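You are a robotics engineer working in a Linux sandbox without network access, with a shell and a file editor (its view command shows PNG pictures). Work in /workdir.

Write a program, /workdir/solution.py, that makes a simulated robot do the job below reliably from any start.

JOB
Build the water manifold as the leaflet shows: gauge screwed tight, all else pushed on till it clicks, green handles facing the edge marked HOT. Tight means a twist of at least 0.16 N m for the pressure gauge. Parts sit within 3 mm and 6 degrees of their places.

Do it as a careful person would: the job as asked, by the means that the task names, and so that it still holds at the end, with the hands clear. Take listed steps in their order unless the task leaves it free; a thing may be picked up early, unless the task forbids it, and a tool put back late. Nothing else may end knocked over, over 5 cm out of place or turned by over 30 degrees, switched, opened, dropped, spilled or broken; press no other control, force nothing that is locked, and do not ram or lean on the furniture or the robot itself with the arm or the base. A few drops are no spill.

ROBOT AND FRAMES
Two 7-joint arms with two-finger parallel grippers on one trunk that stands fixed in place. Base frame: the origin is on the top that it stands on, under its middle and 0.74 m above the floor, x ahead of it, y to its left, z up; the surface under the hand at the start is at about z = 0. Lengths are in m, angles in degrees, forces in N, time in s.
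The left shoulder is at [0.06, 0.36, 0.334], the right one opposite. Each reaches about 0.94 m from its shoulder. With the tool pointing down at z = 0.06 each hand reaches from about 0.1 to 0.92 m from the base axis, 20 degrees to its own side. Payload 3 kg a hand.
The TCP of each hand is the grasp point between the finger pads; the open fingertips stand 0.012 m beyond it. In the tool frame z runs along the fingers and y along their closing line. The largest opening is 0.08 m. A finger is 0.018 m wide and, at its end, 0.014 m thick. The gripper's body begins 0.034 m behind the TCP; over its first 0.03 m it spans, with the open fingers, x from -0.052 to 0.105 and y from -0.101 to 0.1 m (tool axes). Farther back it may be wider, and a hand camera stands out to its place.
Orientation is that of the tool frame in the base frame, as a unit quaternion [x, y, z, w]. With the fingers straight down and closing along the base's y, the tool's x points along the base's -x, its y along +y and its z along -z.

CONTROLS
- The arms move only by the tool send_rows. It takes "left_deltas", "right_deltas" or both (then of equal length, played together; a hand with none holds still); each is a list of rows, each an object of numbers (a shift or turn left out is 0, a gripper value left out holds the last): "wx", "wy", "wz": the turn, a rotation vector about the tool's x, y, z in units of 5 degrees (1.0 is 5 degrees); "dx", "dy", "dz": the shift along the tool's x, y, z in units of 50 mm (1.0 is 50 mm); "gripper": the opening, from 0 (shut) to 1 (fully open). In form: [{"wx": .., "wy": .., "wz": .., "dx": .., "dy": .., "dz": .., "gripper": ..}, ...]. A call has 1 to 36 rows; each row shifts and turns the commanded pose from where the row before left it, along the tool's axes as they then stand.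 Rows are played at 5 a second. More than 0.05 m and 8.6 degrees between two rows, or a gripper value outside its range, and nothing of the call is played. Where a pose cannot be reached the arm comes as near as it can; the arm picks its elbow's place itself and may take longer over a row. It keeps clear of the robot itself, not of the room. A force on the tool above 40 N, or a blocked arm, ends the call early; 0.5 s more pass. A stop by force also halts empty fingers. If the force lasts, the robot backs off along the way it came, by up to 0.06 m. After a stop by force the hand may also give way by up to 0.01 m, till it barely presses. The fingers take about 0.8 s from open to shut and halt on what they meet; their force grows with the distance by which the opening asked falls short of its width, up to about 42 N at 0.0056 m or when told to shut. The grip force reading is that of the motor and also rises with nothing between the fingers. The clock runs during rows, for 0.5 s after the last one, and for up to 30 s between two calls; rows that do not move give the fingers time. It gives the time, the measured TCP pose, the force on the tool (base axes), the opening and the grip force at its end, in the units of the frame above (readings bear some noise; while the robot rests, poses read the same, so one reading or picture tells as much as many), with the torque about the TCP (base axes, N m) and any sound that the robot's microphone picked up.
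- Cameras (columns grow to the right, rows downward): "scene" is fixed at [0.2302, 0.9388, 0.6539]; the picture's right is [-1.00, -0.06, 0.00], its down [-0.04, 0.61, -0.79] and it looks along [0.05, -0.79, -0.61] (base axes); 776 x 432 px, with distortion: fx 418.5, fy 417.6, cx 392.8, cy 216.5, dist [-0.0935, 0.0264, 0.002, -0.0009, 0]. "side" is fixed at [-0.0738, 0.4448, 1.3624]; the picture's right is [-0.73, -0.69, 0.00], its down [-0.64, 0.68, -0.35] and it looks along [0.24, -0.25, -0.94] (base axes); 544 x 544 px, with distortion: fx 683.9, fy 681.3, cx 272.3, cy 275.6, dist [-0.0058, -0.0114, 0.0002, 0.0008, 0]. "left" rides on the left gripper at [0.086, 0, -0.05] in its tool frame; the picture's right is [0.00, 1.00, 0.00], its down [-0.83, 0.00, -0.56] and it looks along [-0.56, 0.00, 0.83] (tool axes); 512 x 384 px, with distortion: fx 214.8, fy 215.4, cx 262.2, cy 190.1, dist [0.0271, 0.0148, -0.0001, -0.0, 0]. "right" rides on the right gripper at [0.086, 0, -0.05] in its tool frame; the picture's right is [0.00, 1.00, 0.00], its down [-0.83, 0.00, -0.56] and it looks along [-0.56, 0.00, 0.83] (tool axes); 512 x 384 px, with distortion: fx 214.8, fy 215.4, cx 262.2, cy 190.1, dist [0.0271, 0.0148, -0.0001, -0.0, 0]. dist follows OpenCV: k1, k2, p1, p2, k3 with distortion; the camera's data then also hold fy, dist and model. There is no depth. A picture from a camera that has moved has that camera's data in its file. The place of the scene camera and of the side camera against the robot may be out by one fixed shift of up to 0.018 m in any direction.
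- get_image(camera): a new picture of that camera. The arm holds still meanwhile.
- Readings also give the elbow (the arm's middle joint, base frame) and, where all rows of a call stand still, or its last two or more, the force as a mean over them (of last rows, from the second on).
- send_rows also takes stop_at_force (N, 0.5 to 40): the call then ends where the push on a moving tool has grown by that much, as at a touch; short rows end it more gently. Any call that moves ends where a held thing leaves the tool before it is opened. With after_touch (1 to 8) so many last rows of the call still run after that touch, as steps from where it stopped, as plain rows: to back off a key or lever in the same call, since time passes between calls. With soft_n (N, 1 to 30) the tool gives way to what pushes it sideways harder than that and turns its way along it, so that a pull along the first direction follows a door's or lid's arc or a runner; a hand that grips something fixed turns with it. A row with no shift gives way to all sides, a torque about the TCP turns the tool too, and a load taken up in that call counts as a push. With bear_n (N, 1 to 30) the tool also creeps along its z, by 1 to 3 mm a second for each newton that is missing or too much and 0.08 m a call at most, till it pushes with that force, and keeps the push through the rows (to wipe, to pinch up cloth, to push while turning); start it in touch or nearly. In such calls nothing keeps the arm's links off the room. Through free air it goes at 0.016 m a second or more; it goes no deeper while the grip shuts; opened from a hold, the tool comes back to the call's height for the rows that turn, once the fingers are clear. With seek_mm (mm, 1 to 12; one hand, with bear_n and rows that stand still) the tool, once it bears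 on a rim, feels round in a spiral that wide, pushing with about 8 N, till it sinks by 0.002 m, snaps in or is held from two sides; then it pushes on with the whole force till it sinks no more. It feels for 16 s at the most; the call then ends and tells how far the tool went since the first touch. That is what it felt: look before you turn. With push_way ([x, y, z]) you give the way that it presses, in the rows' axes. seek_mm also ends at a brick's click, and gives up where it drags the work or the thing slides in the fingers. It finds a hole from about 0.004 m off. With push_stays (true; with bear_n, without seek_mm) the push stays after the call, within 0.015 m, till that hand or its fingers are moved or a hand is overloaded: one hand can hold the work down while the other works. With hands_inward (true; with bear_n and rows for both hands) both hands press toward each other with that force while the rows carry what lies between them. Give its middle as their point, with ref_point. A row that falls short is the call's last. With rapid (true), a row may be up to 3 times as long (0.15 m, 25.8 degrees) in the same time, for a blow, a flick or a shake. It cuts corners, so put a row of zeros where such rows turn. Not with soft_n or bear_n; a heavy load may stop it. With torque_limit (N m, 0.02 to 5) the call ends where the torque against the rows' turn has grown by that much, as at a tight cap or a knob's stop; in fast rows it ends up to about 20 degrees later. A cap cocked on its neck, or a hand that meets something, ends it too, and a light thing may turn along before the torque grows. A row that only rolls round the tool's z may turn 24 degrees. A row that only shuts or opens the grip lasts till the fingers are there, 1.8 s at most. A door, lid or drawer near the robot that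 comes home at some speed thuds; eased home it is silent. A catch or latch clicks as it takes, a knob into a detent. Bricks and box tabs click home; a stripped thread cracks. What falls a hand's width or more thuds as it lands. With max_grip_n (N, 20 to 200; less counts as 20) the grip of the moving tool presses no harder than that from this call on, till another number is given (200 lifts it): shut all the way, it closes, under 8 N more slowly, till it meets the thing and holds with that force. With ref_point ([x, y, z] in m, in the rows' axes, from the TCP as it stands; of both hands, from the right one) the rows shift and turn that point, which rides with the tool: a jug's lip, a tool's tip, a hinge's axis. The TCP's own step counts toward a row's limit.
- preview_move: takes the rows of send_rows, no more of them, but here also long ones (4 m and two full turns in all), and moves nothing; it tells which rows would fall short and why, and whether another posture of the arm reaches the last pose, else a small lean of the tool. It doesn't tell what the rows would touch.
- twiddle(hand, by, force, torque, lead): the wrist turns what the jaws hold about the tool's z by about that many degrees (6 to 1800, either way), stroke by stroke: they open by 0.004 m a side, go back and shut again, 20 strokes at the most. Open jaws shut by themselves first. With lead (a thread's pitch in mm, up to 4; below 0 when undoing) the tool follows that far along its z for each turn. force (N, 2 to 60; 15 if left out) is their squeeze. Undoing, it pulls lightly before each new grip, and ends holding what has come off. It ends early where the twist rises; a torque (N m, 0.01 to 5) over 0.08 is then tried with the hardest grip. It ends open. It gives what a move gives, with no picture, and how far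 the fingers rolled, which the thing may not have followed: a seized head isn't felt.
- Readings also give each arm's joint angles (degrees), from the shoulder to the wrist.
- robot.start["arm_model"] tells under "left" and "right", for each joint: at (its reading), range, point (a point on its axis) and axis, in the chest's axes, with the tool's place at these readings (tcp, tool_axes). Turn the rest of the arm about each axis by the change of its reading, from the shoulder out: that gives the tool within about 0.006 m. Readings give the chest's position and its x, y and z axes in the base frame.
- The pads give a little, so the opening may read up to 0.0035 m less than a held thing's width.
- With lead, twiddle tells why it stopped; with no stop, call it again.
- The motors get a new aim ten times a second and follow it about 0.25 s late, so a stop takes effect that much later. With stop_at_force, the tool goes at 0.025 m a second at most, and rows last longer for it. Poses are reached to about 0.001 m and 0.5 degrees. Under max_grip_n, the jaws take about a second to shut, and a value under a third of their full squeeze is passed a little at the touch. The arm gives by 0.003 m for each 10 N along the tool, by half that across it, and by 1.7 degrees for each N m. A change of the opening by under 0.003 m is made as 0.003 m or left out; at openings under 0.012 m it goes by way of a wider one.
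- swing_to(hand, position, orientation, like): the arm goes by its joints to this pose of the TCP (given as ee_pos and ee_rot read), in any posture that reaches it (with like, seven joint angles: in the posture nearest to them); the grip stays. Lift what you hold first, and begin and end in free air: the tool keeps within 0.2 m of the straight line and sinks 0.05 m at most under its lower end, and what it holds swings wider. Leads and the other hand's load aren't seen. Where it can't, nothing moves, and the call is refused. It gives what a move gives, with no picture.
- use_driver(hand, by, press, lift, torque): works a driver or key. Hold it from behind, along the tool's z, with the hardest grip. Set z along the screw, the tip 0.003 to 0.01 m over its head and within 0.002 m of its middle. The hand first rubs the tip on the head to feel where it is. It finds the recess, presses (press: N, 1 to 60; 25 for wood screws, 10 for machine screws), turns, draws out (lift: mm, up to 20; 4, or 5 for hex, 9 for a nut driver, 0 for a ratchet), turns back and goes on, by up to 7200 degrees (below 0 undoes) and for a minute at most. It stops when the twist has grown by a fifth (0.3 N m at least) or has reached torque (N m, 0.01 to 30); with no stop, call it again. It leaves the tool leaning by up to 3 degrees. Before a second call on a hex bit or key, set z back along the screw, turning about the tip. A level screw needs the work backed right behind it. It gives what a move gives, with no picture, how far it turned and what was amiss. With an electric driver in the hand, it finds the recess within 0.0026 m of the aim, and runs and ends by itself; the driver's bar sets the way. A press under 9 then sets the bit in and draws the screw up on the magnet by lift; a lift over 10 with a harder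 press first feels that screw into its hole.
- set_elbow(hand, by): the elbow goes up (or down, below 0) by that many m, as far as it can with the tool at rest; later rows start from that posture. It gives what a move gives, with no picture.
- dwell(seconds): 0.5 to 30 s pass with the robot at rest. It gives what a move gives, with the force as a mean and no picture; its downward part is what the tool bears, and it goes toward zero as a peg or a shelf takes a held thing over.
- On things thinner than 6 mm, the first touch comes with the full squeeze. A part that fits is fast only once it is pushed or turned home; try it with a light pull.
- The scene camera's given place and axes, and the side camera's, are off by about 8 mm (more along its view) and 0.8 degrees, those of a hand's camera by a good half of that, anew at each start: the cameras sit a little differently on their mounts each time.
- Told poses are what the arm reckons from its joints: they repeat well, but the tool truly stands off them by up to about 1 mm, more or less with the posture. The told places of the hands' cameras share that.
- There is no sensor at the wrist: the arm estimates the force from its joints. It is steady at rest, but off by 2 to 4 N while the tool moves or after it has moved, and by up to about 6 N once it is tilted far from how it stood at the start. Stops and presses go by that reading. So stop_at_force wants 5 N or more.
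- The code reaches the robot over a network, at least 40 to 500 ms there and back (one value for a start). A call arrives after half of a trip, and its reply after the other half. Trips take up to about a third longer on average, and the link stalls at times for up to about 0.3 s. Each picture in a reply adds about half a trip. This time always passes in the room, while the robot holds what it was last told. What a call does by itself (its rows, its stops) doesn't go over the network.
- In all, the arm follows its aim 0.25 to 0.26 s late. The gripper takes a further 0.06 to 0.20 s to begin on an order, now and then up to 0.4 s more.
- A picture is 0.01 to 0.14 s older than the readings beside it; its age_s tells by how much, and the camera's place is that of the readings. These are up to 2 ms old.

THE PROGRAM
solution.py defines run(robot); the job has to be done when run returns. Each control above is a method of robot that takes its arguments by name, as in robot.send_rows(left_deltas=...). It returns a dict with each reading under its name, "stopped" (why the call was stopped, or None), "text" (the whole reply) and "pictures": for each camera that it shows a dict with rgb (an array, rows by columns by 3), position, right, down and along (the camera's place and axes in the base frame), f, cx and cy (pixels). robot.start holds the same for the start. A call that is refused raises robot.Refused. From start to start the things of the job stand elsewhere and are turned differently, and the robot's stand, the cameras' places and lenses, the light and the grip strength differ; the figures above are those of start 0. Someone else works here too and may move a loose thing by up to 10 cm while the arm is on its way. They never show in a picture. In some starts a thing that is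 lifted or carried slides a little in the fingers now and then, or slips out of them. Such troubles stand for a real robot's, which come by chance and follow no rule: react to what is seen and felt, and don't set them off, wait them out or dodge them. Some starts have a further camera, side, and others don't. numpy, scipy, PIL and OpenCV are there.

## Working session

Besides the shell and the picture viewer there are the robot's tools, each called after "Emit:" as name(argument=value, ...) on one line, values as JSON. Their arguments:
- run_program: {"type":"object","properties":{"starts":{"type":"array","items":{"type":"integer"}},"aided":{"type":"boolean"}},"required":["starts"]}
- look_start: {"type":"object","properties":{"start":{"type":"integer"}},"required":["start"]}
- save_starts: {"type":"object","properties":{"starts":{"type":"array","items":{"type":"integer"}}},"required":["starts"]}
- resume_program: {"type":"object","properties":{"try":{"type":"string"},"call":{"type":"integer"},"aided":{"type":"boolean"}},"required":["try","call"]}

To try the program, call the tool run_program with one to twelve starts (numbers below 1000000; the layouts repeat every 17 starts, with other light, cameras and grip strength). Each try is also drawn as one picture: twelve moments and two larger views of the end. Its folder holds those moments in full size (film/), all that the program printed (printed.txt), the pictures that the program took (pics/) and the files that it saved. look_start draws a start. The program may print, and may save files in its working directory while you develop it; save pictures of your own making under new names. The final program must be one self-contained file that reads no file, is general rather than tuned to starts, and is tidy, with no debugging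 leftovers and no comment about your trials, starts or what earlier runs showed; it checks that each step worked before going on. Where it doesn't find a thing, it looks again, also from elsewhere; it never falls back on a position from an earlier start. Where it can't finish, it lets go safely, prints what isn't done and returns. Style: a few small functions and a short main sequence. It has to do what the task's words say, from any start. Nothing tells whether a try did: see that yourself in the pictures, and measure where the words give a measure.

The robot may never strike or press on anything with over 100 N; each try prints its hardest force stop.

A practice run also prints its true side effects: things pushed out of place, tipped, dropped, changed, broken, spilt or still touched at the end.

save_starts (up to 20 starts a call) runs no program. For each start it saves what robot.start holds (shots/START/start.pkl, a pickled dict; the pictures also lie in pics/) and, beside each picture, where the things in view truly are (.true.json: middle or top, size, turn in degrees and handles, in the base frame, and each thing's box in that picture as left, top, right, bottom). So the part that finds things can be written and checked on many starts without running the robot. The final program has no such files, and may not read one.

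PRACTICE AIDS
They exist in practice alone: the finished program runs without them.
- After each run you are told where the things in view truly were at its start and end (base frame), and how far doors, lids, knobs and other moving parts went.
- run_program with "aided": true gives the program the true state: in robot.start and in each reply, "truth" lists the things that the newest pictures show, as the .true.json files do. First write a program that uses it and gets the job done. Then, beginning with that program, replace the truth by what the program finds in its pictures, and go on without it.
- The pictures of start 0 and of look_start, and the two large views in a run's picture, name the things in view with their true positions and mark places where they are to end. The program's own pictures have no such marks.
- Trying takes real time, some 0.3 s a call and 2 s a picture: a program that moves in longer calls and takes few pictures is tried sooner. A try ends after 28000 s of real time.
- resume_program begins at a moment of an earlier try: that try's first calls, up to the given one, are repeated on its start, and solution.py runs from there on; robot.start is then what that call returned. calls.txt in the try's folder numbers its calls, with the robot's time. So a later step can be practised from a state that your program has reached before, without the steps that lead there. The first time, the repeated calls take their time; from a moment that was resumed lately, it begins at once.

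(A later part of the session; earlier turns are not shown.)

```bash
cd /workdir && ls && wc -l src/*.py && cat mk.sh && cat lg.sh
```

```text
ba.py
bf.py
cal.pkl
dev.py
dr.py
dry.py
dump.py
e1.py
e10.py
e11.py
e12.py
e2.py
e3.py
e4.py
e5.py
e6.py
e7.py
e8.py
e9.py
ed.py
ev.py
fake.py
geo.py
ih.py
ih2.py
ih3.py
ih4.py
inhand.pkl
kin.py
kin2.py
kinpart.py
leaf.pkl
lg.sh
log.txt
maps2d.pkl
mk.sh
mont.py
o1.txt
o2.txt
ov.py
p1.py
p2.py
p3.py
p4.py
p5.py
p5lib.py
p6.py
p7.py
p8.py
pics
plib.py
runs
short.py
shots
slides.py
solution.py
src
src_v1
src_v2
src_v3
src_v4
src_v5
start0
sticks.pkl
sv.py
t.py
t1.txt
t10.py
t11.py
t12.py
t13.py
t14.py
t15.py
t16.py
t17.py
t18.py
t19.py
t2.py
t2.txt
t20.py
t21.py
t3.py
t4.py
t5.py
t6.py
t7.py
t8.py
t9.py
tplan.py
tt.py
v
x1.py
x2.py
x3.py
x4.py
x5.py
   23 src/00_head.py
  105 src/10_kin.py
  110 src/20_body.py
  262 src/30_sight.py
  259 src/35_parts.py
  214 src/40_arm.py
  220 src/50_bench.py
  233 src/60_plan.py
  235 src/70_work.py
   83 src/80_main.py
   55 src/90_log.py
 1799 total
#!/bin/bash
# usage: mk.sh file...   (concatenate into solution.py)
cat "$@" > /workdir/solution.py
#!/bin/bash
# compact log view: lg.sh run [pattern]
grep -v " pic " runs/$1/log.txt | sed -e "s/'the \(left\|right\) tool went since the first touch//" -e 's/stopped in row [0-9]* (\(left\|right\) hand)://' -e "s/'stop_at_force'/saf/" -e 's/  */ /g' -e "s/'stops so far[^']*'//" | grep -E "${2:-.}" | cut -c1-${3:-200}
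```

```bash
cd /workdir && cat src/00_head.py src/10_kin.py src/20_body.py
```

```text
"""Builds the water manifold of the leaflet with two arms and their hand cameras."""
import copy
import itertools
from contextlib import suppress
from dataclasses import dataclass
from functools import partial

import cv2
import numpy as np
from numpy.linalg import inv as inverse, norm
from scipy import ndimage
from scipy.optimize import least_squares
from scipy.spatial.transform import Rotation as Rot


class Trouble(Exception):
    """A step did not work; it may be tried again."""


class NoWay(Trouble):
    """An arm cannot get to a posture."""


# ---------------------------------------------------------------- kinematics

UP, FLAT = np.array([0.0, 0.0, 1.0]), np.array([1.0, 1.0, 0.0])
SIX_WAYS = np.vstack([np.eye(3), -np.eye(3)])
HANDS = ("right", "left")
MIRROR = {"left": -1, "right": 1}
FOOT = {"left": np.array([0.06, 0.36, 0.0]), "right": np.array([0.06, -0.36, 0.0])}
JOINT_RANGE = np.array([[-164, 164], [-99, 99], [-164, 164], [6, 174], [-164, 164], [-33, 179], [-209, 119]])
LINKS = [(0, .334, 0), (0, 0, -90), (0, .316, 90), (.0825, 0, 90), (-.0825, .384, -90), (0, 0, 90), (.088, 0, 90)]
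TOOL_LENGTH = 0.207


def unit(v):
    return v / norm(v, axis=-1, keepdims=True)


def dot(a, b):
    return (a * b).sum(-1, keepdims=True)


def turn(axis, degrees):
    return cv2.Rodrigues(unit(np.asarray(axis, float)) * np.radians(degrees))[0]


def angle_between(a, b):
    return np.degrees(np.arccos(np.clip(unit(a) @ unit(b), -1, 1)))


def pose(position, axes):
    frame = np.eye(4)
    frame[:3, :3], frame[:3, 3] = axes, position
    return frame


def level(point, yaw=0.0):
    return pose(point, turn(UP, yaw))


def placed(frame, points):
    return np.asarray(points) @ frame[:3, :3].T + frame[:3, 3]


def heading(way):
    return np.degrees(np.arctan2(way[1], way[0]))


def shifted(frame, by):
    return pose(frame[:3, 3] + by, frame[:3, :3])


def attitude(yaw, lean=0.0, roll=0.0):
    """Tool axes: fingers down, camera toward -x; then leant (camera side up), rolled and yawed."""
    return turn(UP, yaw) @ turn([0, 1, 0], lean) @ turn([1, 0, 0], roll) @ np.diag([-1.0, 1.0, -1.0])


def link_frames(hand, joints):
    """Frames (n, 8, 4, 4) of the seven links and the tool for n rows of joint readings."""
    side = MIRROR[hand]
    q = np.radians(np.atleast_2d(joints) * [side, 1, side, -1, side, -1, side] + [0, 0, 0, 0, 0, 180, 0])
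    frame = np.tile(np.eye(4), (len(q), 1, 1))
    frame[:, :3, 3] = FOOT[hand]
    frames = []
    for (a, d, twist), c, s in zip(LINKS, np.cos(q.T), np.sin(q.T)):
        fixed, joint = np.eye(4), np.tile(np.eye(4), (len(q), 1, 1))
        fixed[:3, :3], fixed[0, 3] = turn([1, 0, 0], twist), a
        joint[:, 0, 0], joint[:, 0, 1], joint[:, 1, 0], joint[:, 1, 1], joint[:, 2, 3] = c, -s, s, c, d
        frame = frame @ fixed @ joint
        frames.append(frame)
    tool = np.diag([-1.0, -1.0, 1.0, 1.0])
    tool[2, 3] = TOOL_LENGTH
    return np.stack(frames + [frame @ tool], 1)


def postures(hand, position, axes):
    """Joint readings that give a tool pose: one row per last-joint angle and branch, NaN where none."""
    side = MIRROR[hand]
    last = np.arange(JOINT_RANGE[6, 0] + 4, JOINT_RANGE[6, 1] - 3, 4)
    wrist_branch = np.repeat([1, 1, -1, -1], len(last))[:, None]
    shoulder_branch = np.repeat([1, -1, 1, -1], len(last))[:, None]
    q7 = np.radians(side * np.tile(last, 4))[:, None]
    x6, y6 = -np.cos(q7) * axes[:, 0] + np.sin(q7) * axes[:, 1], -axes[:, 2]
    back = FOOT[hand] + 0.334 * UP - (position + TOOL_LENGTH * y6 - 0.088 * x6)
    upper, lower = np.hypot(.316, .0825), np.hypot(.384, .0825)
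    with np.errstate(invalid="ignore", divide="ignore"):
        q4 = np.arccos((upper ** 2 + lower ** 2 - dot(back, back)) / (2 * upper * lower))
        q4 += np.arctan2(.316, .0825) + np.arctan2(.384, .0825) - 2 * np.pi
        across = .0825 - .0825 * np.cos(q4) - .316 * np.sin(q4)
        along = -.384 + .0825 * np.sin(q4) - .316 * np.cos(q4)
        a, b = dot(back, x6), dot(back, y6)
        q6 = np.arctan2(a, b) + wrist_branch * np.arccos(along / np.hypot(a, b))
        y4, x5 = np.sin(q6) * x6 + np.cos(q6) * y6, np.cos(q6) * x6 - np.sin(q6) * y6
        x4 = (back - along * y4) / across
        q5 = np.arctan2(-dot(x5, np.cross(x4, y4)), dot(x5, x4))
        x3, z3 = np.cos(q4) * x4 - np.sin(q4) * y4, np.sin(q4) * x4 + np.cos(q4) * y4
        q2 = shoulder_branch * np.arccos(np.clip(z3[:, 2:], -1, 1))
        q1 = np.arctan2(shoulder_branch * z3[:, 1:2], shoulder_branch * z3[:, :1])
        z2 = np.c_[-np.sin(q1), np.cos(q1), 0 * q1]
        q3 = np.arctan2(dot(x3, z2), dot(x3, np.cross(z2, z3)))
        q6 = (q6 + 1) % (2 * np.pi) - 1
    return np.degrees(np.c_[side * q1, q2, side * q3, -q4, side * q5, np.pi - q6, side * q7])


def joint_margin(joints):
    """Degrees left till a joint's limit; -99 where there is no posture."""
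    return np.nan_to_num(np.minimum(joints - JOINT_RANGE[:, 0], JOINT_RANGE[:, 1] - joints).min(-1), nan=-99)
# ---------------------------------------------------------------- clearance

# The robot as balls (x, y, z, radius): its foot, and per link in that link's frame.
FOOT_BALLS = np.array([(0, 0, 0, .072), (0, 0, .035, .068), (0, 0, .07, .064), (0, 0, .1, .06), (0, 0, .13, .057),
                       (-.07, .03, .02, .07), (-.07, -.03, .02, .07)])
LINK_BALLS = np.array([
    (0, 0, 0, -.17, .057), (0, 0, -.015, -.12, .06), (0, 0, -.045, -.07, .06), (0, 0, -.072, 0, .058),
    (0, 0, -.03, 0, .06), (1, 0, 0, .03, .06), (1, 0, 0, .072, .058), (1, 0, -.07, .045, .06),
    (1, 0, -.12, .015, .06), (1, 0, -.17, 0, .057), (2, 0, 0, -.1, .057), (2, .02, .015, -.06, .06),
    (2, .05, .035, -.03, .058), (2, .0825, .055, 0, .057), (3, 0, 0, 0, .057), (3, 0, 0, .055, .057),
    (3, -.04, .035, .035, .058), (3, -.065, .06, .015, .058), (3, -.0825, .095, 0, .057), (4, 0, 0, -.23, .057),
    (4, 0, .035, -.18, .05), (4, 0, .06, -.13, .045), (4, 0, .07, -.09, .045), (4, 0, .075, -.045, .047),
    (4, 0, .08, 0, .05), (4, 0, .035, 0, .052), (5, 0, 0, .02, .05), (5, .045, .005, .005, .048),
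    (5, .088, -.01, 0, .046), (5, .088, .038, 0, .046)])
PALM_BALLS = np.array(
    [(x, y, -.044, .01) for x in (-.01, .01) for y in np.linspace(-.092, .092, 17)]
    + [(0, y, z, radius - (radius - .025) * abs(y) / .078) for y in np.linspace(-.078, .078, 9)
       for z, radius in ((-.066, .026), (-.084, .03), (-.1, .033))]
    + [(-.042, y, z, .01) for y in (-.01, .01) for z in (-.044, -.058, -.072)]
    + [(.088, 0, -.06, .02), (.065, 0, -.078, .012), (.045, 0, -.092, .012)]
    + [(0, 0, -.132, .045), (0, 0, -.165, .045), (0, .06, -.122, .03), (0, -.06, -.122, .03)])
FINGER_BALLS = np.array([(-.003, .007, .005, .007), (.003, .007, .005, .007), (0, .009, -.006, .009),
                         (0, .013, -.017, .011), (0, .017, -.028, .011)])


def hand_balls(opening):
    finger = FINGER_BALLS + [0, opening / 2, 0, 0]
    return np.vstack([PALM_BALLS, finger, finger * [1, -1, 1, 1]])


def carried(balls, frames):
    """Balls (m, 4) moved by frames (n, 4, 4) or (n, m, 4, 4)."""
    frames = frames if frames.ndim == 4 else frames[:, None]
    centres = np.einsum("...ij,...j->...i", frames[..., :3, :3], balls[:, :3]) + frames[..., :3, 3]
    return np.concatenate([centres, np.broadcast_to(balls[:, 3:], centres.shape[:2] + (1,))], -1)


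def arm_balls(hand, joints, tool_balls):
    """The right arm's balls in each posture; the left arm is its mirror image."""
    frames = link_frames("right", joints)
    links = carried(LINK_BALLS[:, 1:], frames[:, LINK_BALLS[:, 0].astype(int)]) * [1, MIRROR[hand], 1, 1]
    return np.concatenate([links, carried(tool_balls, link_frames(hand, joints)[:, 7])], 1)


def ball_gap(a, b):
    """Smallest gap between the balls a (n, m, 4) and b (k, 4) or (n, k, 4), for each n."""
    b = np.broadcast_to(b, (len(a),) + b.shape[-2:])
    p, q = a[..., :3], b[..., :3]
    square = dot(p, p) + dot(q, q).swapaxes(1, 2) - 2 * p @ q.swapaxes(1, 2)
    return (np.sqrt(np.maximum(square, 0)) - a[..., 3:] - b[:, None, :, 3]).min((1, 2))


def solid_gap(outside, radii):
    """Smallest gap from balls to a solid, given how far their centres lie outside it along each of its axes."""
    outside = np.ascontiguousarray(np.moveaxis(outside, -1, 0))
    return (norm(np.maximum(outside, 0), axis=0) + np.minimum(outside.max(0), 0) - radii).min(-1)


@dataclass(eq=False)
class Box:
    centre: np.ndarray
    axes: np.ndarray
    half: tuple

    def gap(self, balls):
        return solid_gap(np.abs((balls[..., :3] - self.centre) @ self.axes) - self.half, balls[..., 3])

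    def corners(self):
        return self.centre + (np.array(list(itertools.product((-1, 1), repeat=3))) * self.half) @ self.axes.T


@dataclass(eq=False)
class Rod:
    foot: np.ndarray
    axis: np.ndarray
    radius: float
    length: float

    def gap(self, balls):
        offset = balls[..., :3] - self.foot
        along = offset @ self.axis
        out = np.sqrt(np.maximum((offset ** 2).sum(-1) - along ** 2, 0)) - self.radius
        return solid_gap(np.stack([out, np.abs(along - self.length / 2) - self.length / 2], -1), balls[..., 3])

    def corners(self):
        out = self.radius * unit(np.cross(self.axis, np.roll(self.axis, 1) * [1, -1, 1]))
        return np.array([self.foot + end * self.axis + turn(self.axis, spin) @ out
                         for end in (0, self.length) for spin in range(0, 360, 45)])


TABLE = Box(-UP, np.eye(3), (3, 3, 1))
TRUNK = [Box(np.array([0.0, 0.0, 0.055]), np.eye(3), (0.074, 0.026, 0.055)),
         Rod(np.array([-0.005, 0.0, 0.0]), UP, 0.05, 0.08),
         Rod(np.array([0.007, 0.0, 0.11]), unit(np.array([-0.233, 0.0, 1.0])), 0.03, 1.0)]
PEDESTALS = [Rod(FOOT[hand], UP, 0.07, 0.13) for hand in HANDS]
WORKSPACE_SIDES = [Box(np.array([0.0, y, 0.0]), np.eye(3), (3, 1, 3)) for y in (-1.62, 1.9)]
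FEET = np.vstack([FOOT_BALLS + np.r_[FOOT[hand], 0] for hand in HANDS])
FOOT_ROOM, ARM_ROOM, SELF_ROOM = 0.043, 0.055, 0.025  # what the robot keeps free round itself


def room_gap(balls, solids):
    return np.min([solid.gap(balls) for solid in solids], 0)


def room_over(points, solids, heights=(0.01,)):
    """How far the solids are from each of the points, at these heights above it."""
    spots = points[..., None, :] + np.outer(heights, UP)
    return room_gap(np.concatenate([spots, np.zeros_like(spots[..., :1])], -1), solids)
```

```bash
cd /workdir && cat src/30_sight.py
```

```text
# ---------------------------------------------------------------- pictures

WHITE, DARK, COPPER, BRASS, GREEN, RED, BLUE, COLOURED = range(8)
FINGER_OUTLINE = [(.01, -.001, .013), (.01, .016, .013), (.011, -.001, -.01), (.011, .019, -.01),
                  (.013, .008, -.034), (.013, .032, -.034)]


def ramp(values, low, high):
    return np.clip((values - low) / (high - low), 0, 1)


def grey_of(rgb, white, widths):
    """The colour of the picture's grey parts, mostly the table, narrowed down from a first guess."""
    pixels = rgb[::4, ::4].reshape(-1, 3)
    for width in widths:
        tint = pixels / white
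        off = np.ptp(tint, axis=1) / tint.mean(1)
        white = np.median(pixels[off <= max(width, np.quantile(off, 0.02))], 0)
    return white


def balanced(rgb, casts):
    """The picture scaled so that grey reads (1, 1, 1). Its colour cast is added to those of its camera so far."""
    rgb = rgb.astype(np.float32) + 1
    casts.append(unit(grey_of(rgb, np.ones(3), (0.45, 0.3, 0.2, 0.1, 0.1))))
    cast = np.median(casts, 0)
    return (rgb / cast / norm(grey_of(rgb, cast, [0.08]))).astype(np.float32)


def colour_maps(rgb):
    """How well each pixel shows each of the colours, from 0 to 1."""
    hue, strength, light = cv2.split(cv2.cvtColor(cv2.GaussianBlur(rgb, (0, 0), 0.6), cv2.COLOR_RGB2HSV))

    def tone(middle, flat, zero, weak, strong):
        return ramp(np.abs((hue - middle + 180) % 360 - 180), zero, flat) * ramp(strength, weak, strong)

    plain = ramp(strength, 0.45, 0.2)
    return np.stack([plain * ramp(light, 1.05, 1.35), ramp(light, 1.0, 0.6) * ramp(strength, 0.6, 0.35),
                     tone(21, 4, 10, 0.35, 0.52), tone(40, 6, 12, 0.43, 0.53), tone(125, 35, 60, 0.1, 0.25),
                     tone(2, 8, 15, 0.3, 0.55), tone(222, 20, 35, 0.2, 0.45), 1 - plain], -1)


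class Picture:
    """A picture of a hand camera, with the hand as it then stood."""

    def __init__(self, data, arm):
        self.arm, self.tool, self.opening = arm, arm.tool, arm.opening
        self.covers = Part(arm.load.kind, arm.tool @ arm.load.frame).solids() if arm.load else []
        self.told = pose(data["position"], np.transpose([data["right"], data["down"], data["along"]]))
        self.focal = np.array([data["f"], data.get("fy", data["f"])])
        self.middle = np.array([data["cx"], data["cy"]])
        self.lens = np.array(data.get("dist", [0.0] * 5), float)
        self.rgb = balanced(data["rgb"], arm.casts)
        self.colours = colour_maps(self.rgb)
        self.shades = cv2.GaussianBlur(np.log(self.rgb + 0.15), (0, 0), 0.7)

    @property
    def camera(self):
        error = self.arm.mount_error
        return self.told @ pose(error[:3], Rot.from_rotvec(error[3:]).as_matrix())

    def of_load(self):
        """The same picture in the tool's frame, with the load as a thing to look at."""
        picture = copy.copy(self)
        picture.told, picture.tool, picture.covers = inverse(self.tool) @ self.told, np.eye(4), []
        return picture

    def without(self, solids):
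        """The same picture with these solids covered up."""
        picture = copy.copy(self)
        picture.covers = self.covers + solids
        return picture

    def project(self, points):
        camera = self.camera
        local = (points - camera[:3, 3]) @ camera[:3, :3]
        flat = local[..., :2] / np.maximum(local[..., 2:], 1e-4)
        square = np.minimum(dot(flat, flat), 4)
        k1, k2, p1, p2, k3 = self.lens
        skew = 2 * flat * (flat @ [[p2], [p1]]) + square * [p2, p1]
        return (flat * (1 + square * (k1 + square * (k2 + square * k3))) + skew) * self.focal + self.middle

    def rays(self, pixels):
        flat = cv2.undistortPoints(((pixels - self.middle) / self.focal)[:, None], np.eye(3), self.lens)[:, 0]
        return unit(np.c_[flat, np.ones(len(flat))] @ self.camera[:3, :3].T)

    def open_view(self):
        """1 for the pixels that neither the hand nor anything that is covered up hides, else 0."""
        mask = np.ones(self.rgb.shape[:2], np.float32)
        mask[:2] = mask[-2:] = mask[:, :2] = mask[:, -2:] = 0
        finger = np.array([(x * wide, self.opening / 2 + y, z) for x in (-1, 1) for wide, y, z in FINGER_OUTLINE])
        blocks = [placed(self.tool, finger[corners] * [1, side, 1]) for side in (-1, 1)
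                  for corners in ([0, 1, 2, 3, 6, 7, 8, 9], [2, 3, 4, 5, 8, 9, 10, 11])]
        for block in blocks + [solid.corners() for solid in self.covers]:
            if (placed(inverse(self.told), block)[:, 2] < 0.01).any():
                continue
            pixels = np.clip(self.project(block), -2000, 2000)
            cv2.fillConvexPoly(mask, cv2.convexHull(pixels.astype(np.int32)), 0)
        mask[int(self.project(placed(self.tool, [0.02, 0, -0.03]))[1]):] = 0
        return mask

    def shows(self, point, radius, slant):
        """Whether the point lies in open view, with this much round it, at most so many degrees off straight below."""
        return (angle_between(self.camera[:3, 3] - point, UP) < slant
                and self.sample(self.open_view(), grid(level(point), radius, radius / 2)).min() == 1)

    def sample(self, image, points):
        """The image's values where a grid of points (rows, columns, 3) falls."""
        pixels = self.project(points).astype(np.float32)
        return cv2.remap(image, pixels[..., 0], pixels[..., 1], cv2.INTER_LINEAR)


def grid(frame, half, spacing):
    """Points spread over the frame's x-y plane."""
    x, y = (np.arange(-round(h / spacing), round(h / spacing) + 1) * spacing for h in np.broadcast_to(half, 2))
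    return frame[:3, 3] + x[:, None, None] * frame[:3, 0] + y[:, None] * frame[:3, 1]


def mean_view(pictures, image_of, points):
    """An image of each picture, laid on the grid of points and averaged over the pictures that see them."""
    seen = [p.sample(p.open_view(), points) for p in pictures]
    total = sum(p.sample(image_of(p), points) * s for p, s in zip(pictures, seen))
    return total / np.maximum(sum(seen, np.zeros(points.shape[:2], np.float32)), 1)


def peak(values, points):
    return points[np.unravel_index(values.argmax(), values.shape)], values.max()


# ---------------------------------------------------------------- the board

# The board's frame lies under its middle; its -x points to the edge marked HOT. Ports count from 1.
BAR_X = {"hot": -0.048, "cold": 0.048}
PORT_TOP, CLAMP_Y = 0.079, 0.116
WORK_AREA = (np.array([0.36, 0.15, 0.0]), (0.34, 0.55))  # middle and half sides
TABLE_AREA = (np.array([0.36, 0.15, 0.0]), (0.45, 0.65))


def port(bar, number):
    return np.array([BAR_X[bar], 0.058 * (3.5 - number), PORT_TOP])


SPIGOTS = np.array([port(bar, n) for bar in BAR_X for n in range(1, 7) if (bar, n) != ("cold", 6)])


def find_board(pictures):
    """The board's rough frame: two copper bars, with red clamps on the hot one and blue on the cold one."""
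    spacing = 0.003
    points = grid(level(WORK_AREA[0] + 0.048 * UP), WORK_AREA[1], spacing)
    marks = {COPPER: [(x, y, weight) for x, weight in ((-.048, 1), (.048, 1), (0, -1), (-.09, -.5), (.09, -.5))
                      for y in np.linspace(-.17, .17, 18)] + [(x, y, -2) for x in (-.048, .048) for y in (-.2, .2)],
             RED: [(BAR_X["hot"], y, 8) for y in (-CLAMP_Y, CLAMP_Y)],
             BLUE: [(BAR_X["cold"], y, 8) for y in (-CLAMP_Y, CLAMP_Y)]}
    maps = {c: np.pad(ndimage.gaussian_filter(mean_view(pictures, lambda p: p.colours[..., c], points), 1), 80) for c in marks}
    found = []
    for yaw in range(-180, 180, 2):
        score = 0
        for colour, spots in marks.items():
            offsets = np.round(np.array(spots)[:, :2] @ turn(UP, yaw)[:2, :2].T / spacing).astype(int) + 80
            for (i, j), spot in zip(offsets, spots):
                score = score + spot[2] * maps[colour][i:i + points.shape[0], j:j + points.shape[1]]
        centre, best = peak(score, points)
        found.append((best, yaw, centre * FLAT))
    best, yaw, centre = max(found, key=lambda f: f[0])
    if best < 25:
        raise Trouble("the board is not in sight")
    return pose(centre, turn(UP, yaw))


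def spigot_response(picture, points, spacing):
    """How well each point of a grid is the middle of a spigot's dark end."""
    radius, blur = 0.0064, max(0.0005, spacing)
    away = norm(grid(np.eye(4), radius + 3 * blur, spacing), axis=-1) - radius
    ring = away * np.exp(-0.5 * (away / blur) ** 2)
    ring = np.where(ring > 0, ring / ring[ring > 0].sum(), -ring / ring[ring < 0].sum())
    return cv2.filter2D(picture.sample(picture.rgb @ np.float32([1, 0, -0.7]), points), -1, ring)


def spigots_seen(picture, board, slack):
    """(spigot, pixel) for each spigot in the picture, searched as one pattern first and then one by one."""
    spots = [(spigot, at) for spigot, at in zip(SPIGOTS, placed(board, SPIGOTS)) if picture.shows(at, 0.008, 55)]
    if not spots:
        return []
    offsets = grid(np.eye(4), slack + 0.009, 0.001)
    together = sum(ndimage.maximum_filter(spigot_response(picture, at + offsets, 0.001), 5) for _, at in spots)
    shift = peak(ndimage.gaussian_filter(together, 1)[9:-9, 9:-9], offsets[9:-9, 9:-9])[0]
    seen = []
    for spigot, at in spots:
        points = grid(level(at + shift), 0.013, 0.0002)
        middle, response = peak(spigot_response(picture, points, 0.0002)[42:-42, 42:-42], points[42:-42, 42:-42])
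        if response > 0.1:
            seen.append((spigot, picture.project(middle)))
    return seen


def calibrate(arm, pictures, board, yaw_doubt=1.0):
    """Fits how the arm's camera sits on its mount, and the board's frame, to the spigots in the pictures."""
    def frame(values):
        arm.mount_error = values[:6]
        return board @ pose([*values[6:8], 0], turn(UP, np.degrees(values[8])))

    def misses(values, sights, stray):
        trial = frame(values)
        pixels = np.concatenate([(p.project(placed(trial, spigots)) - seen).ravel() for p, spigots, seen in sights])
        return np.r_[stray * np.arctan(pixels / stray), values[:6] / 0.01, values[8] / yaw_doubt]

    values = np.r_[arm.mount_error, 0, 0, 0]
    for slack in (0.024, 0.012, 0.002):
        sights = [(p, spigots_seen(p, frame(values), slack)) for p in pictures]
        sights = [(p, *map(np.array, zip(*seen))) for p, seen in sights if len(seen) >= 3]
        if not sights:
            raise Trouble("the %s camera does not see the spigots" % arm.hand)
        fit = least_squares(misses, values, args=(sights, slack * 400), x_scale=1e-3)
        values = fit.x
    if len(fit.fun) < 40 or np.median(np.abs(fit.fun)) > 0.6:
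        raise Trouble("the %s camera's pictures do not fit the board" % arm.hand)
    return frame(values)


# ---------------------------------------------------------------- the leaflet's stand

LEAFLET_WIDTH, LEAFLET_HEIGHT, LEAFLET_LEAN = 0.42, 0.31, 30


def crossings(a, b):
    """Points in space where the rays of like features in two pictures meet."""
    sift = cv2.SIFT_create(contrastThreshold=0.02)
    (spots_a, marks_a), (spots_b, marks_b) = (
        sift.detectAndCompute(np.clip(p.rgb.mean(2) * 128, 0, 255).astype(np.uint8), p.open_view().astype(np.uint8))
        for p in (a, b))
    pairs = cv2.BFMatcher(crossCheck=True).match(marks_a, marks_b)
    rays_a = a.rays(np.array([spots_a[pair.queryIdx].pt for pair in pairs]))
    rays_b = b.rays(np.array([spots_b[pair.trainIdx].pt for pair in pairs]))
    across, baseline = np.cross(rays_a, rays_b), b.camera[:3, 3] - a.camera[:3, 3]
    points = a.camera[:3, 3] + rays_a * dot(np.cross(baseline, rays_b), across) / dot(across, across)
    return points[np.abs(unit(across) @ baseline) < 0.005]


def find_leaflet(row, pictures):
    """The leaning leaflet and the stand behind it, as a box: its plane from a row of pictures, its ends from all."""
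    points = np.vstack([crossings(a, b) for a, b in zip(row, row[1:])])
    points = points[(points[:, 2] > 0) & (points[:, 2] < 0.28)]
    planes = []
    for yaw in np.arange(-90, 90, 0.25):
        axes = turn(UP, yaw) @ turn([0, 1, 0], LEAFLET_LEAN)
        alike = np.exp(-(np.subtract.outer(points @ axes[:, 0], points @ axes[:, 0]) / 0.003) ** 2)
        planes.append((alike.sum(1).max(), points[alike[alike.sum(1).argmax()] > 0.3], axes))
    _, printed, axes = max(planes, key=lambda plane: plane[0])
    if len(printed) < 30:
        raise Trouble("the leaflet is not in sight")
    foot = np.median(printed @ axes, 0) @ axes.T
    foot -= axes[:, 2] * foot[2] / axes[2, 2]
    shifts, half = np.linspace(-0.4, 0.4, 401), round(LEAFLET_WIDTH / 0.004)
    sheet = mean_view(pictures, lambda p: p.shades[..., 1], grid(pose(foot + 0.06 * axes[:, 2], axes[:, [2, 1, 0]]), (0.07, 0.4), 0.002))
    lower_edge = ramp(np.abs(ndimage.gaussian_filter(sheet, 1, order=(2, 0))[:18]).max(0), 0.01, 0.03)
    sides = ramp(np.median(np.abs(ndimage.gaussian_filter(sheet, 1.5, order=(0, 1))[12:]), 0), 0, 0.02)
    covered = (np.abs(np.subtract.outer(shifts, (printed - foot) @ axes[:, 1])) < LEAFLET_WIDTH / 2).mean(1)
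    fits = ndimage.uniform_filter1d(lower_edge, 2 * half) + covered + 0.1 * np.roll(sides, half) * np.roll(sides, -half)
    foot += axes[:, 1] * shifts[fits.argmax()]
    return Box(foot + axes @ [0.06, 0, LEAFLET_HEIGHT / 2], axes, (0.064, LEAFLET_WIDTH / 2 + 0.008, LEAFLET_HEIGHT / 2))
```

```bash
cd /workdir && cat src/35_parts.py
```

```text
# ---------------------------------------------------------------- the parts

@dataclass(eq=False)
class Kind:
    """A kind of part. Its frame lies at its foot, with z along it and x toward the handle, if it has one."""
    name: str
    outline: list  # from the foot's middle to the top's: (radius, height, colour of the surface that ends there)
    body: tuple  # where it is widest and is held: (radius, from height, to height, colour)
    grip_at: float
    other_grips: tuple = ()  # heights at which it may also be taken where it lies
    tilts: tuple = (0, 90, 180)  # in which it can rest
    stands_at: float = 0.0  # the height of its foot in its rack
    handle: Box = None

    def __post_init__(self):
        self.radius, self.length = max(r for r, _, _ in self.outline), self.outline[-1][1]
        self.rims, self.flanks = [], []
        ends = [np.array([r, 0.0, z]) for r, z, _ in [(0, 0, None)] + self.outline]
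        faces = [(b - a, np.cross([0, 1, 0], unit(b - a)), colour)
                 for a, b, (_, _, colour) in zip(ends, ends[1:], self.outline)]
        for k, (way, normal, colour) in enumerate(faces):
            if colour is None:
                continue
            for end, inward, j in ((ends[k], way, k - 1), (ends[k + 1], -way, k + 1)):
                if end[0]:
                    beyond = faces[j][1] * (faces[j][2] == colour)
                    for spin in np.linspace(0, 360, 8 + int(end[0] / 0.0012), endpoint=False):
                        self.rims.append(np.r_[(np.array([end, [0, 1, 0], inward, normal, beyond]) @ turn(UP, spin).T).ravel(), colour])
            count = int((ends[k + 1] - ends[k])[2] / 0.005)
            self.flanks += [(*(ends[k] + t * (ends[k + 1] - ends[k]))[::2], colour) for t in (np.arange(count) + 0.5) / count]
        radius, low, high, _ = self.body
        self.core = np.array([(0, 0, z, min(z, self.length - z, next(r for r, top, _ in self.outline if top >= z)))
                              for z in np.linspace(0.005, self.length - 0.005, 8)])
        self.balls = list(self.core) + [(*(radius - 0.005) * turn(UP, spin)[:2, 0], z, 0.005)
                                        for z in (low + 0.005, high - 0.005) for spin in range(0, 360, 45)]
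        if self.handle:
            self.balls += [(*(self.handle.centre + z * UP), 0.006) for z in (-0.01, 0, 0.01)]
            for normal, beyond in ((a, b) for a in SIX_WAYS for b in SIX_WAYS if a @ b == 0):
                along = np.cross(normal, beyond)
                for t in np.linspace(-0.7, 0.7, 6) if along[2] else [0]:
                    point = self.handle.centre + (normal + beyond + t * along) * self.handle.half
                    self.rims.append(np.r_[point, along, -2 * beyond * self.handle.half, normal, beyond, GREEN])
        self.rims, self.flanks, self.balls = map(np.array, (self.rims, self.flanks, self.balls))

    def at_rest(self, tilt, yaw, height):
        """Its frame where it rests at a tilt, with the point at this height of its axis over the origin."""
        axes = turn(UP, yaw) @ turn([0, 1, 0], tilt)
        lowest = min(z * axes[2, 2] - r * np.sin(np.radians(tilt)) for r, z, _ in self.outline)
        return pose(-height * axes[:, 2] * FLAT - lowest * UP, axes)

    def edges(self, eyes):
        """For each eye (n, 3) in the part's frame, its edges: points, steps across their faces, colours, which are seen."""
        rims = np.broadcast_to(self.rims, (len(eyes),) + self.rims.shape)
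        point, along, inward, normal, beyond = (rims[..., k:k + 3] for k in range(0, 15, 3))
        sight = unit(eyes[:, None] - point)
        seen = (dot(normal, sight) > 0.1) & (dot(beyond, sight) <= 0)
        across = np.cross(along, sight)
        across *= dot(across, inward) / (dot(across, across) + 1e-9)

        radius, height, colour = np.tile(self.flanks, (2, 1)).T[..., None]
        side = np.repeat([1, -1], len(self.flanks))[:, None]
        away = norm(eyes[:, None, :2], axis=-1, keepdims=True) + 1e-9
        toward, ratio = eyes[:, None] * FLAT / away, np.minimum(radius / away, 1)
        out = ratio * toward + side * np.sqrt(1 - ratio ** 2) * np.cross(UP, toward)
        point = np.concatenate([point, radius * out + height * UP], 1)
        seen = np.concatenate([seen, ratio < 0.5], 1)[..., 0] & ~self.hides(point, eyes[:, None] - point)
        return point, np.concatenate([across, -2 * radius * out], 1), np.r_[self.rims[:, 15], colour[:, 0]].astype(int), seen

    def hides(self, points, ways):
        radius, low, high, _ = self.body
        limits = np.sort((np.array([low + 0.001, high - 0.001]) - points[..., 2:]) / (ways[..., 2:] + 1e-9), -1)
        first, last = np.maximum(limits[..., :1], 0), limits[..., 1:]
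        nearest = np.clip(-dot(points[..., :2], ways[..., :2]) / dot(ways[..., :2], ways[..., :2]), first, last)
        return (first < last)[..., 0] & (norm((points + nearest * ways)[..., :2], axis=-1) < radius - 0.0015)


COLLAR = [(.008, 0, None), (.012, 0, DARK), (.013, .0035, DARK)]
GAUGE = Kind("gauge", [(.006, 0, BRASS), (.006, .0265, BRASS), (.025, .0265, DARK), (.025, .0464, DARK),
                       (.023, .0464, None), (0, .0464, WHITE)], (.025, .0265, .0464, WHITE), 0.038,
             tilts=(0, 54, 90, 180), stands_at=0.008)
STOP = Kind("end stop", COLLAR + [(.013, .026, BRASS), (.0095, .03, BRASS), (0, .03, BRASS)], (.013, 0, .026, BRASS), 0.02,
            other_grips=(0.015,))
VALVE = Kind("valve", COLLAR + [(.013, .0565, BRASS), (.012, .06, WHITE), (.008, .06, WHITE), (0, .06, COLOURED)],
             (.013, 0, .06, BRASS), 0.048, other_grips=(0.058, 0.0625, 0.005, 0.03),
             handle=Box(np.array([.022, 0, .031]), np.eye(3), np.array([.0025, .004, .015])))
ARRESTOR = Kind("arrestor", COLLAR + [(.013, .02, BRASS), (.011, .02, BRASS), (.011, .096, COPPER),
                                      (.006, .106, COPPER), (0, .106, COPPER)], (.011, 0, .096, COPPER), 0.087,
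                other_grips=(0.07, 0.05, 0.012), tilts=(0, 91))
BLUE_STUB, RED_STUB = (
    Kind(name, [(.0064, 0, DARK), (.008, 0, colour), (.008, .1, colour), (.0064, .1, colour), (0, .1, DARK)],
         (.008, 0, .1, colour), 0.085, other_grips=(0.015, 0.068, 0.032, 0.05), tilts=(0, 90))
    for name, colour in (("blue stub", BLUE), ("red stub", RED)))
KINDS = (GAUGE, VALVE, ARRESTOR, BLUE_STUB, RED_STUB, STOP)


@dataclass(eq=False)
class Part:
    kind: Kind
    frame: np.ndarray

    @property
    def foot(self):
        return self.frame[:3, 3]

    @property
    def middle(self):
        return placed(self.frame, np.mean(self.kind.body[1:3]) * UP)

    @property
    def tilt(self):
        return angle_between(self.frame[:3, 2], UP)

    @property
    def on_end(self):
        return abs(self.frame[2, 2]) > 0.999

    @property
    def aslant(self):
        """Of a load: whether it lies other than flat between the pads."""
        return abs(self.frame[1, 2]) > 0.1

    def in_hand(self, tool):
        """The part with its frame in the tool's. A stub's ends are alike, and the far one counts as its foot."""
        frame = inverse(tool) @ self.frame
        if self.kind in (BLUE_STUB, RED_STUB) and norm(frame[:3, 3]) < 0.4 * self.kind.length:
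            frame = frame @ pose(self.kind.length * UP, turn([1, 0, 0], 180))
        return Part(self.kind, frame)

    def solids(self):
        (radius, low, _, _), handle, axes = self.kind.body, self.kind.handle, self.frame[:3, :3]
        solids = [Rod(placed(self.frame, low * UP), axes[:, 2], radius, self.kind.length - low)]
        solids += [Rod(self.foot, axes[:, 2], self.kind.outline[0][0], low)] if low else []
        return solids + ([Box(placed(self.frame, handle.centre), axes, handle.half)] if handle else [])

    def balls(self):
        return carried(self.kind.balls, self.frame[None])[0]


def likeness(kind, frames, pictures, blur=0.0, lenient=0.0):
    """How well the pictures show the kind's edges at each of the frames (n, 4, 4), from 0 to 1."""
    total, weight = np.zeros(len(frames)), np.zeros(len(frames))
    for picture in pictures:
        view = picture.open_view()
        middles = frames[:, :3, 3] + frames[:, :3, 2] * kind.length * 0.7
        inside = np.flatnonzero(picture.sample(view, middles[None])[0] > 0.5)
        if not len(inside):
            continue
        axes, feet = frames[inside, :3, :3], frames[inside, None, :3, 3]
        eyes = ((picture.camera[:3, 3] - feet) @ axes)[:, 0]
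        point, inward, colour, seen = kind.edges(eyes)
        pixel = norm(eyes[:, None] - point, axis=-1, keepdims=True) / picture.focal[0]
        width = norm(inward, axis=-1, keepdims=True) + 1e-9
        edge, step = (picture.project((point + s * inward / width * pixel) @ axes.swapaxes(1, 2) + feet) for s in (0, 1))
        near = np.maximum(1.3, blur / pixel)
        deep = np.maximum(near, np.minimum(3, width / pixel / 2))

        def across(image, reach):
            return [cv2.remap(image, (edge + s * reach * (step - edge)).astype(np.float32), None, cv2.INTER_LINEAR) for s in (1, -1)]

        seen &= np.minimum(*across(view, deep)) > 0.5
        contrast = norm(np.subtract(*across(picture.shades, near)), axis=-1)
        member, member_out = (values[:, np.arange(len(colour)), colour] for values in across(picture.colours, deep))
        fits = (lenient + (1 - lenient) * member * (1 - 0.85 * member_out)) * contrast / (contrast + 0.25)
        counts = seen * (ramp(width / pixel, -1, 3) / pixel)[..., 0]
        total[inside] += (fits * counts).sum(1)
        weight[inside] += counts.sum(1) + 0.03 * (1 / pixel[..., 0]).sum(1)
    return total / np.maximum(weight, 1e-9)


def refine(kind, frame, pictures, pivot, spread, rounds=7):
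    """The frame that fits best near the given one, and its likeness.

    It may shift (m) along and turn (degrees) about the axes of the pivot frame, by about the six values of spread.
    """
    rng = np.random.default_rng(0)
    middle, width = np.zeros(6), np.array(spread, float)
    count = 40 * np.count_nonzero(spread)
    for blur in np.geomspace(max(spread[:3]) / 2, 0.0003, rounds):
        trials = middle + width * rng.normal(size=(count, 6))
        trials[0] = middle
        best = trials[np.argsort(-likeness(kind, varied(frame, pivot, trials), pictures, blur))[:count // 8]]
        middle, width = best.mean(0), 0.35 * width + 0.7 * best.std(0)
    found = varied(frame, pivot, middle[None])
    return found[0], likeness(kind, found, pictures)[0]


def varied(frame, pivot, changes):
    moves = np.tile(np.eye(4), (len(changes), 1, 1))
    moves[:, :3, 3], moves[:, :3, :3] = changes[:, :3], Rot.from_rotvec(changes[:, 3:], degrees=True).as_matrix()
    return pivot @ moves @ inverse(pivot) @ frame


def likely_frames(kind, tilt, pictures, points, where=True):
    """Frames of the kind resting at a tilt on each point of a grid that has its colour."""
    height = kind.length * (0.3 if tilt else 0.8)
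    colour = int(min(kind.flanks, key=lambda flank: abs(flank[1] - height))[2]) if tilt else kind.body[3]
    rests = np.array([kind.at_rest(tilt, yaw, height) for yaw in (range(0, 360, 20) if tilt % 180 else [0])])
    shown = mean_view(pictures, lambda p: cv2.dilate(p.colours[..., colour], np.ones((5, 5))),
                      points + placed(rests[0], height * UP))
    spots = points[where & (shown > 0.4)]
    frames = np.tile(rests, (len(spots), 1, 1))
    frames[:, :3, 3] += np.repeat(spots, len(rests), 0)
    return frames


def turned_to_handle(kind, frame, pictures):
    """The frame, spun about its z till its x points to the middle of the green handle."""
    if not kind.handle:
        return frame
    spins = np.arange(-180, 180, 2)
    frames = varied(frame, frame, np.outer(spins, [0, 0, 0, 0, 0, 1]))
    spots = kind.handle.centre + np.outer(np.linspace(-0.014, 0.014, 8), UP)
    green = np.zeros(len(spins))
    for picture in pictures:
        eyes = ((picture.camera[:3, 3] - frame[:3, 3]) @ frames[:, :3, :3])[:, None]
        shown = picture.sample(picture.colours[..., GREEN], spots @ frames[:, :3, :3].swapaxes(1, 2) + frame[:3, 3])
        green += ((shown - 0.1) * ~kind.hides(spots, eyes - spots)).mean(1) / (eyes ** 2).sum((1, 2))
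    best = spins[ndimage.gaussian_filter1d(green, 3, mode="wrap").argmax()]
    away = (spins - best + 180) % 360 - 180
    weights = np.maximum(green - 0.3 * green.max(), 0) * (np.abs(away) < 25) + 1e-9
    return frame @ level(np.zeros(3), best + np.average(away, weights=weights))


def fitted_to(kind, frame, pictures):
    """The part that fits best near a rough frame, and its likeness. One that stands on end stays on end."""
    on_end = Part(kind, frame).on_end
    spread = np.array([.002, .002, 0, 0, 0, 0] if on_end else [.002, .002, .003, 7, 7, 0])
    for scale in (1,) if on_end else (1, 0.5):
        frame = turned_to_handle(kind, frame, pictures)
        frame, score = refine(kind, frame, pictures, pose(Part(kind, frame).middle, frame[:3, :3]), scale * spread, 5)
    return Part(kind, turned_to_handle(kind, frame, pictures)), score


def parts_seen(kind, frames, pictures, count):
    """(part, likeness) for the frames that look most like the kind and differ from each other, best first."""
    scores = np.concatenate([[]] + [likeness(kind, frames[k:k + 500], pictures, 0.002) for k in range(0, len(frames), 500)])
    found = []
    while len(found) < count and scores.max(initial=0) > 0.1:
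        frame = frames[scores.argmax()]
        found.append(fitted_to(kind, frame, pictures))
        scores[(norm(frames[:, :3, 3] - frame[:3, 3], axis=1) < 1.6 * kind.radius) & (frames[:, :3, 2] @ frame[:3, 2] > 0.85)] = 0
    return sorted(found, key=lambda pair: -pair[1])


def shift_of(load, picture):
    """A load's new frame if it has slid down or swung between the fingers by more than can be misjudged, else None."""
    down = picture.tool[:3, :3].T @ -UP
    changes = [(np.outer(np.arange(-0.004, 0.028, 0.0005), [*down, 0, 0, 0]), 0.003, 1.0)]
    if load.kind is ARRESTOR and load.tilt < 168:
        changes.append((np.outer(np.arange(-24, 24, 0.5), [0, 0, 0, 0, 1, 0]), 3, 0.97))
    found = []
    for steps, least, weight in changes:
        frames = varied(load.frame, np.eye(4), steps)
        fits = ndimage.gaussian_filter1d(likeness(load.kind, frames, [picture.of_load()], 0.001, 0.4), 1)
        best = steps[fits.argmax()]
        note("shift", load.kind.name, best[:3] @ down * 1e3, best[4], fits.max(), fits[norm(steps, axis=1).argmin()])
        found.append((weight * fits.max(), frames[fits.argmax()] if best[:3] @ down + abs(best[4]) > least else None))
    return max(found, key=lambda pair: pair[0])[1]
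```

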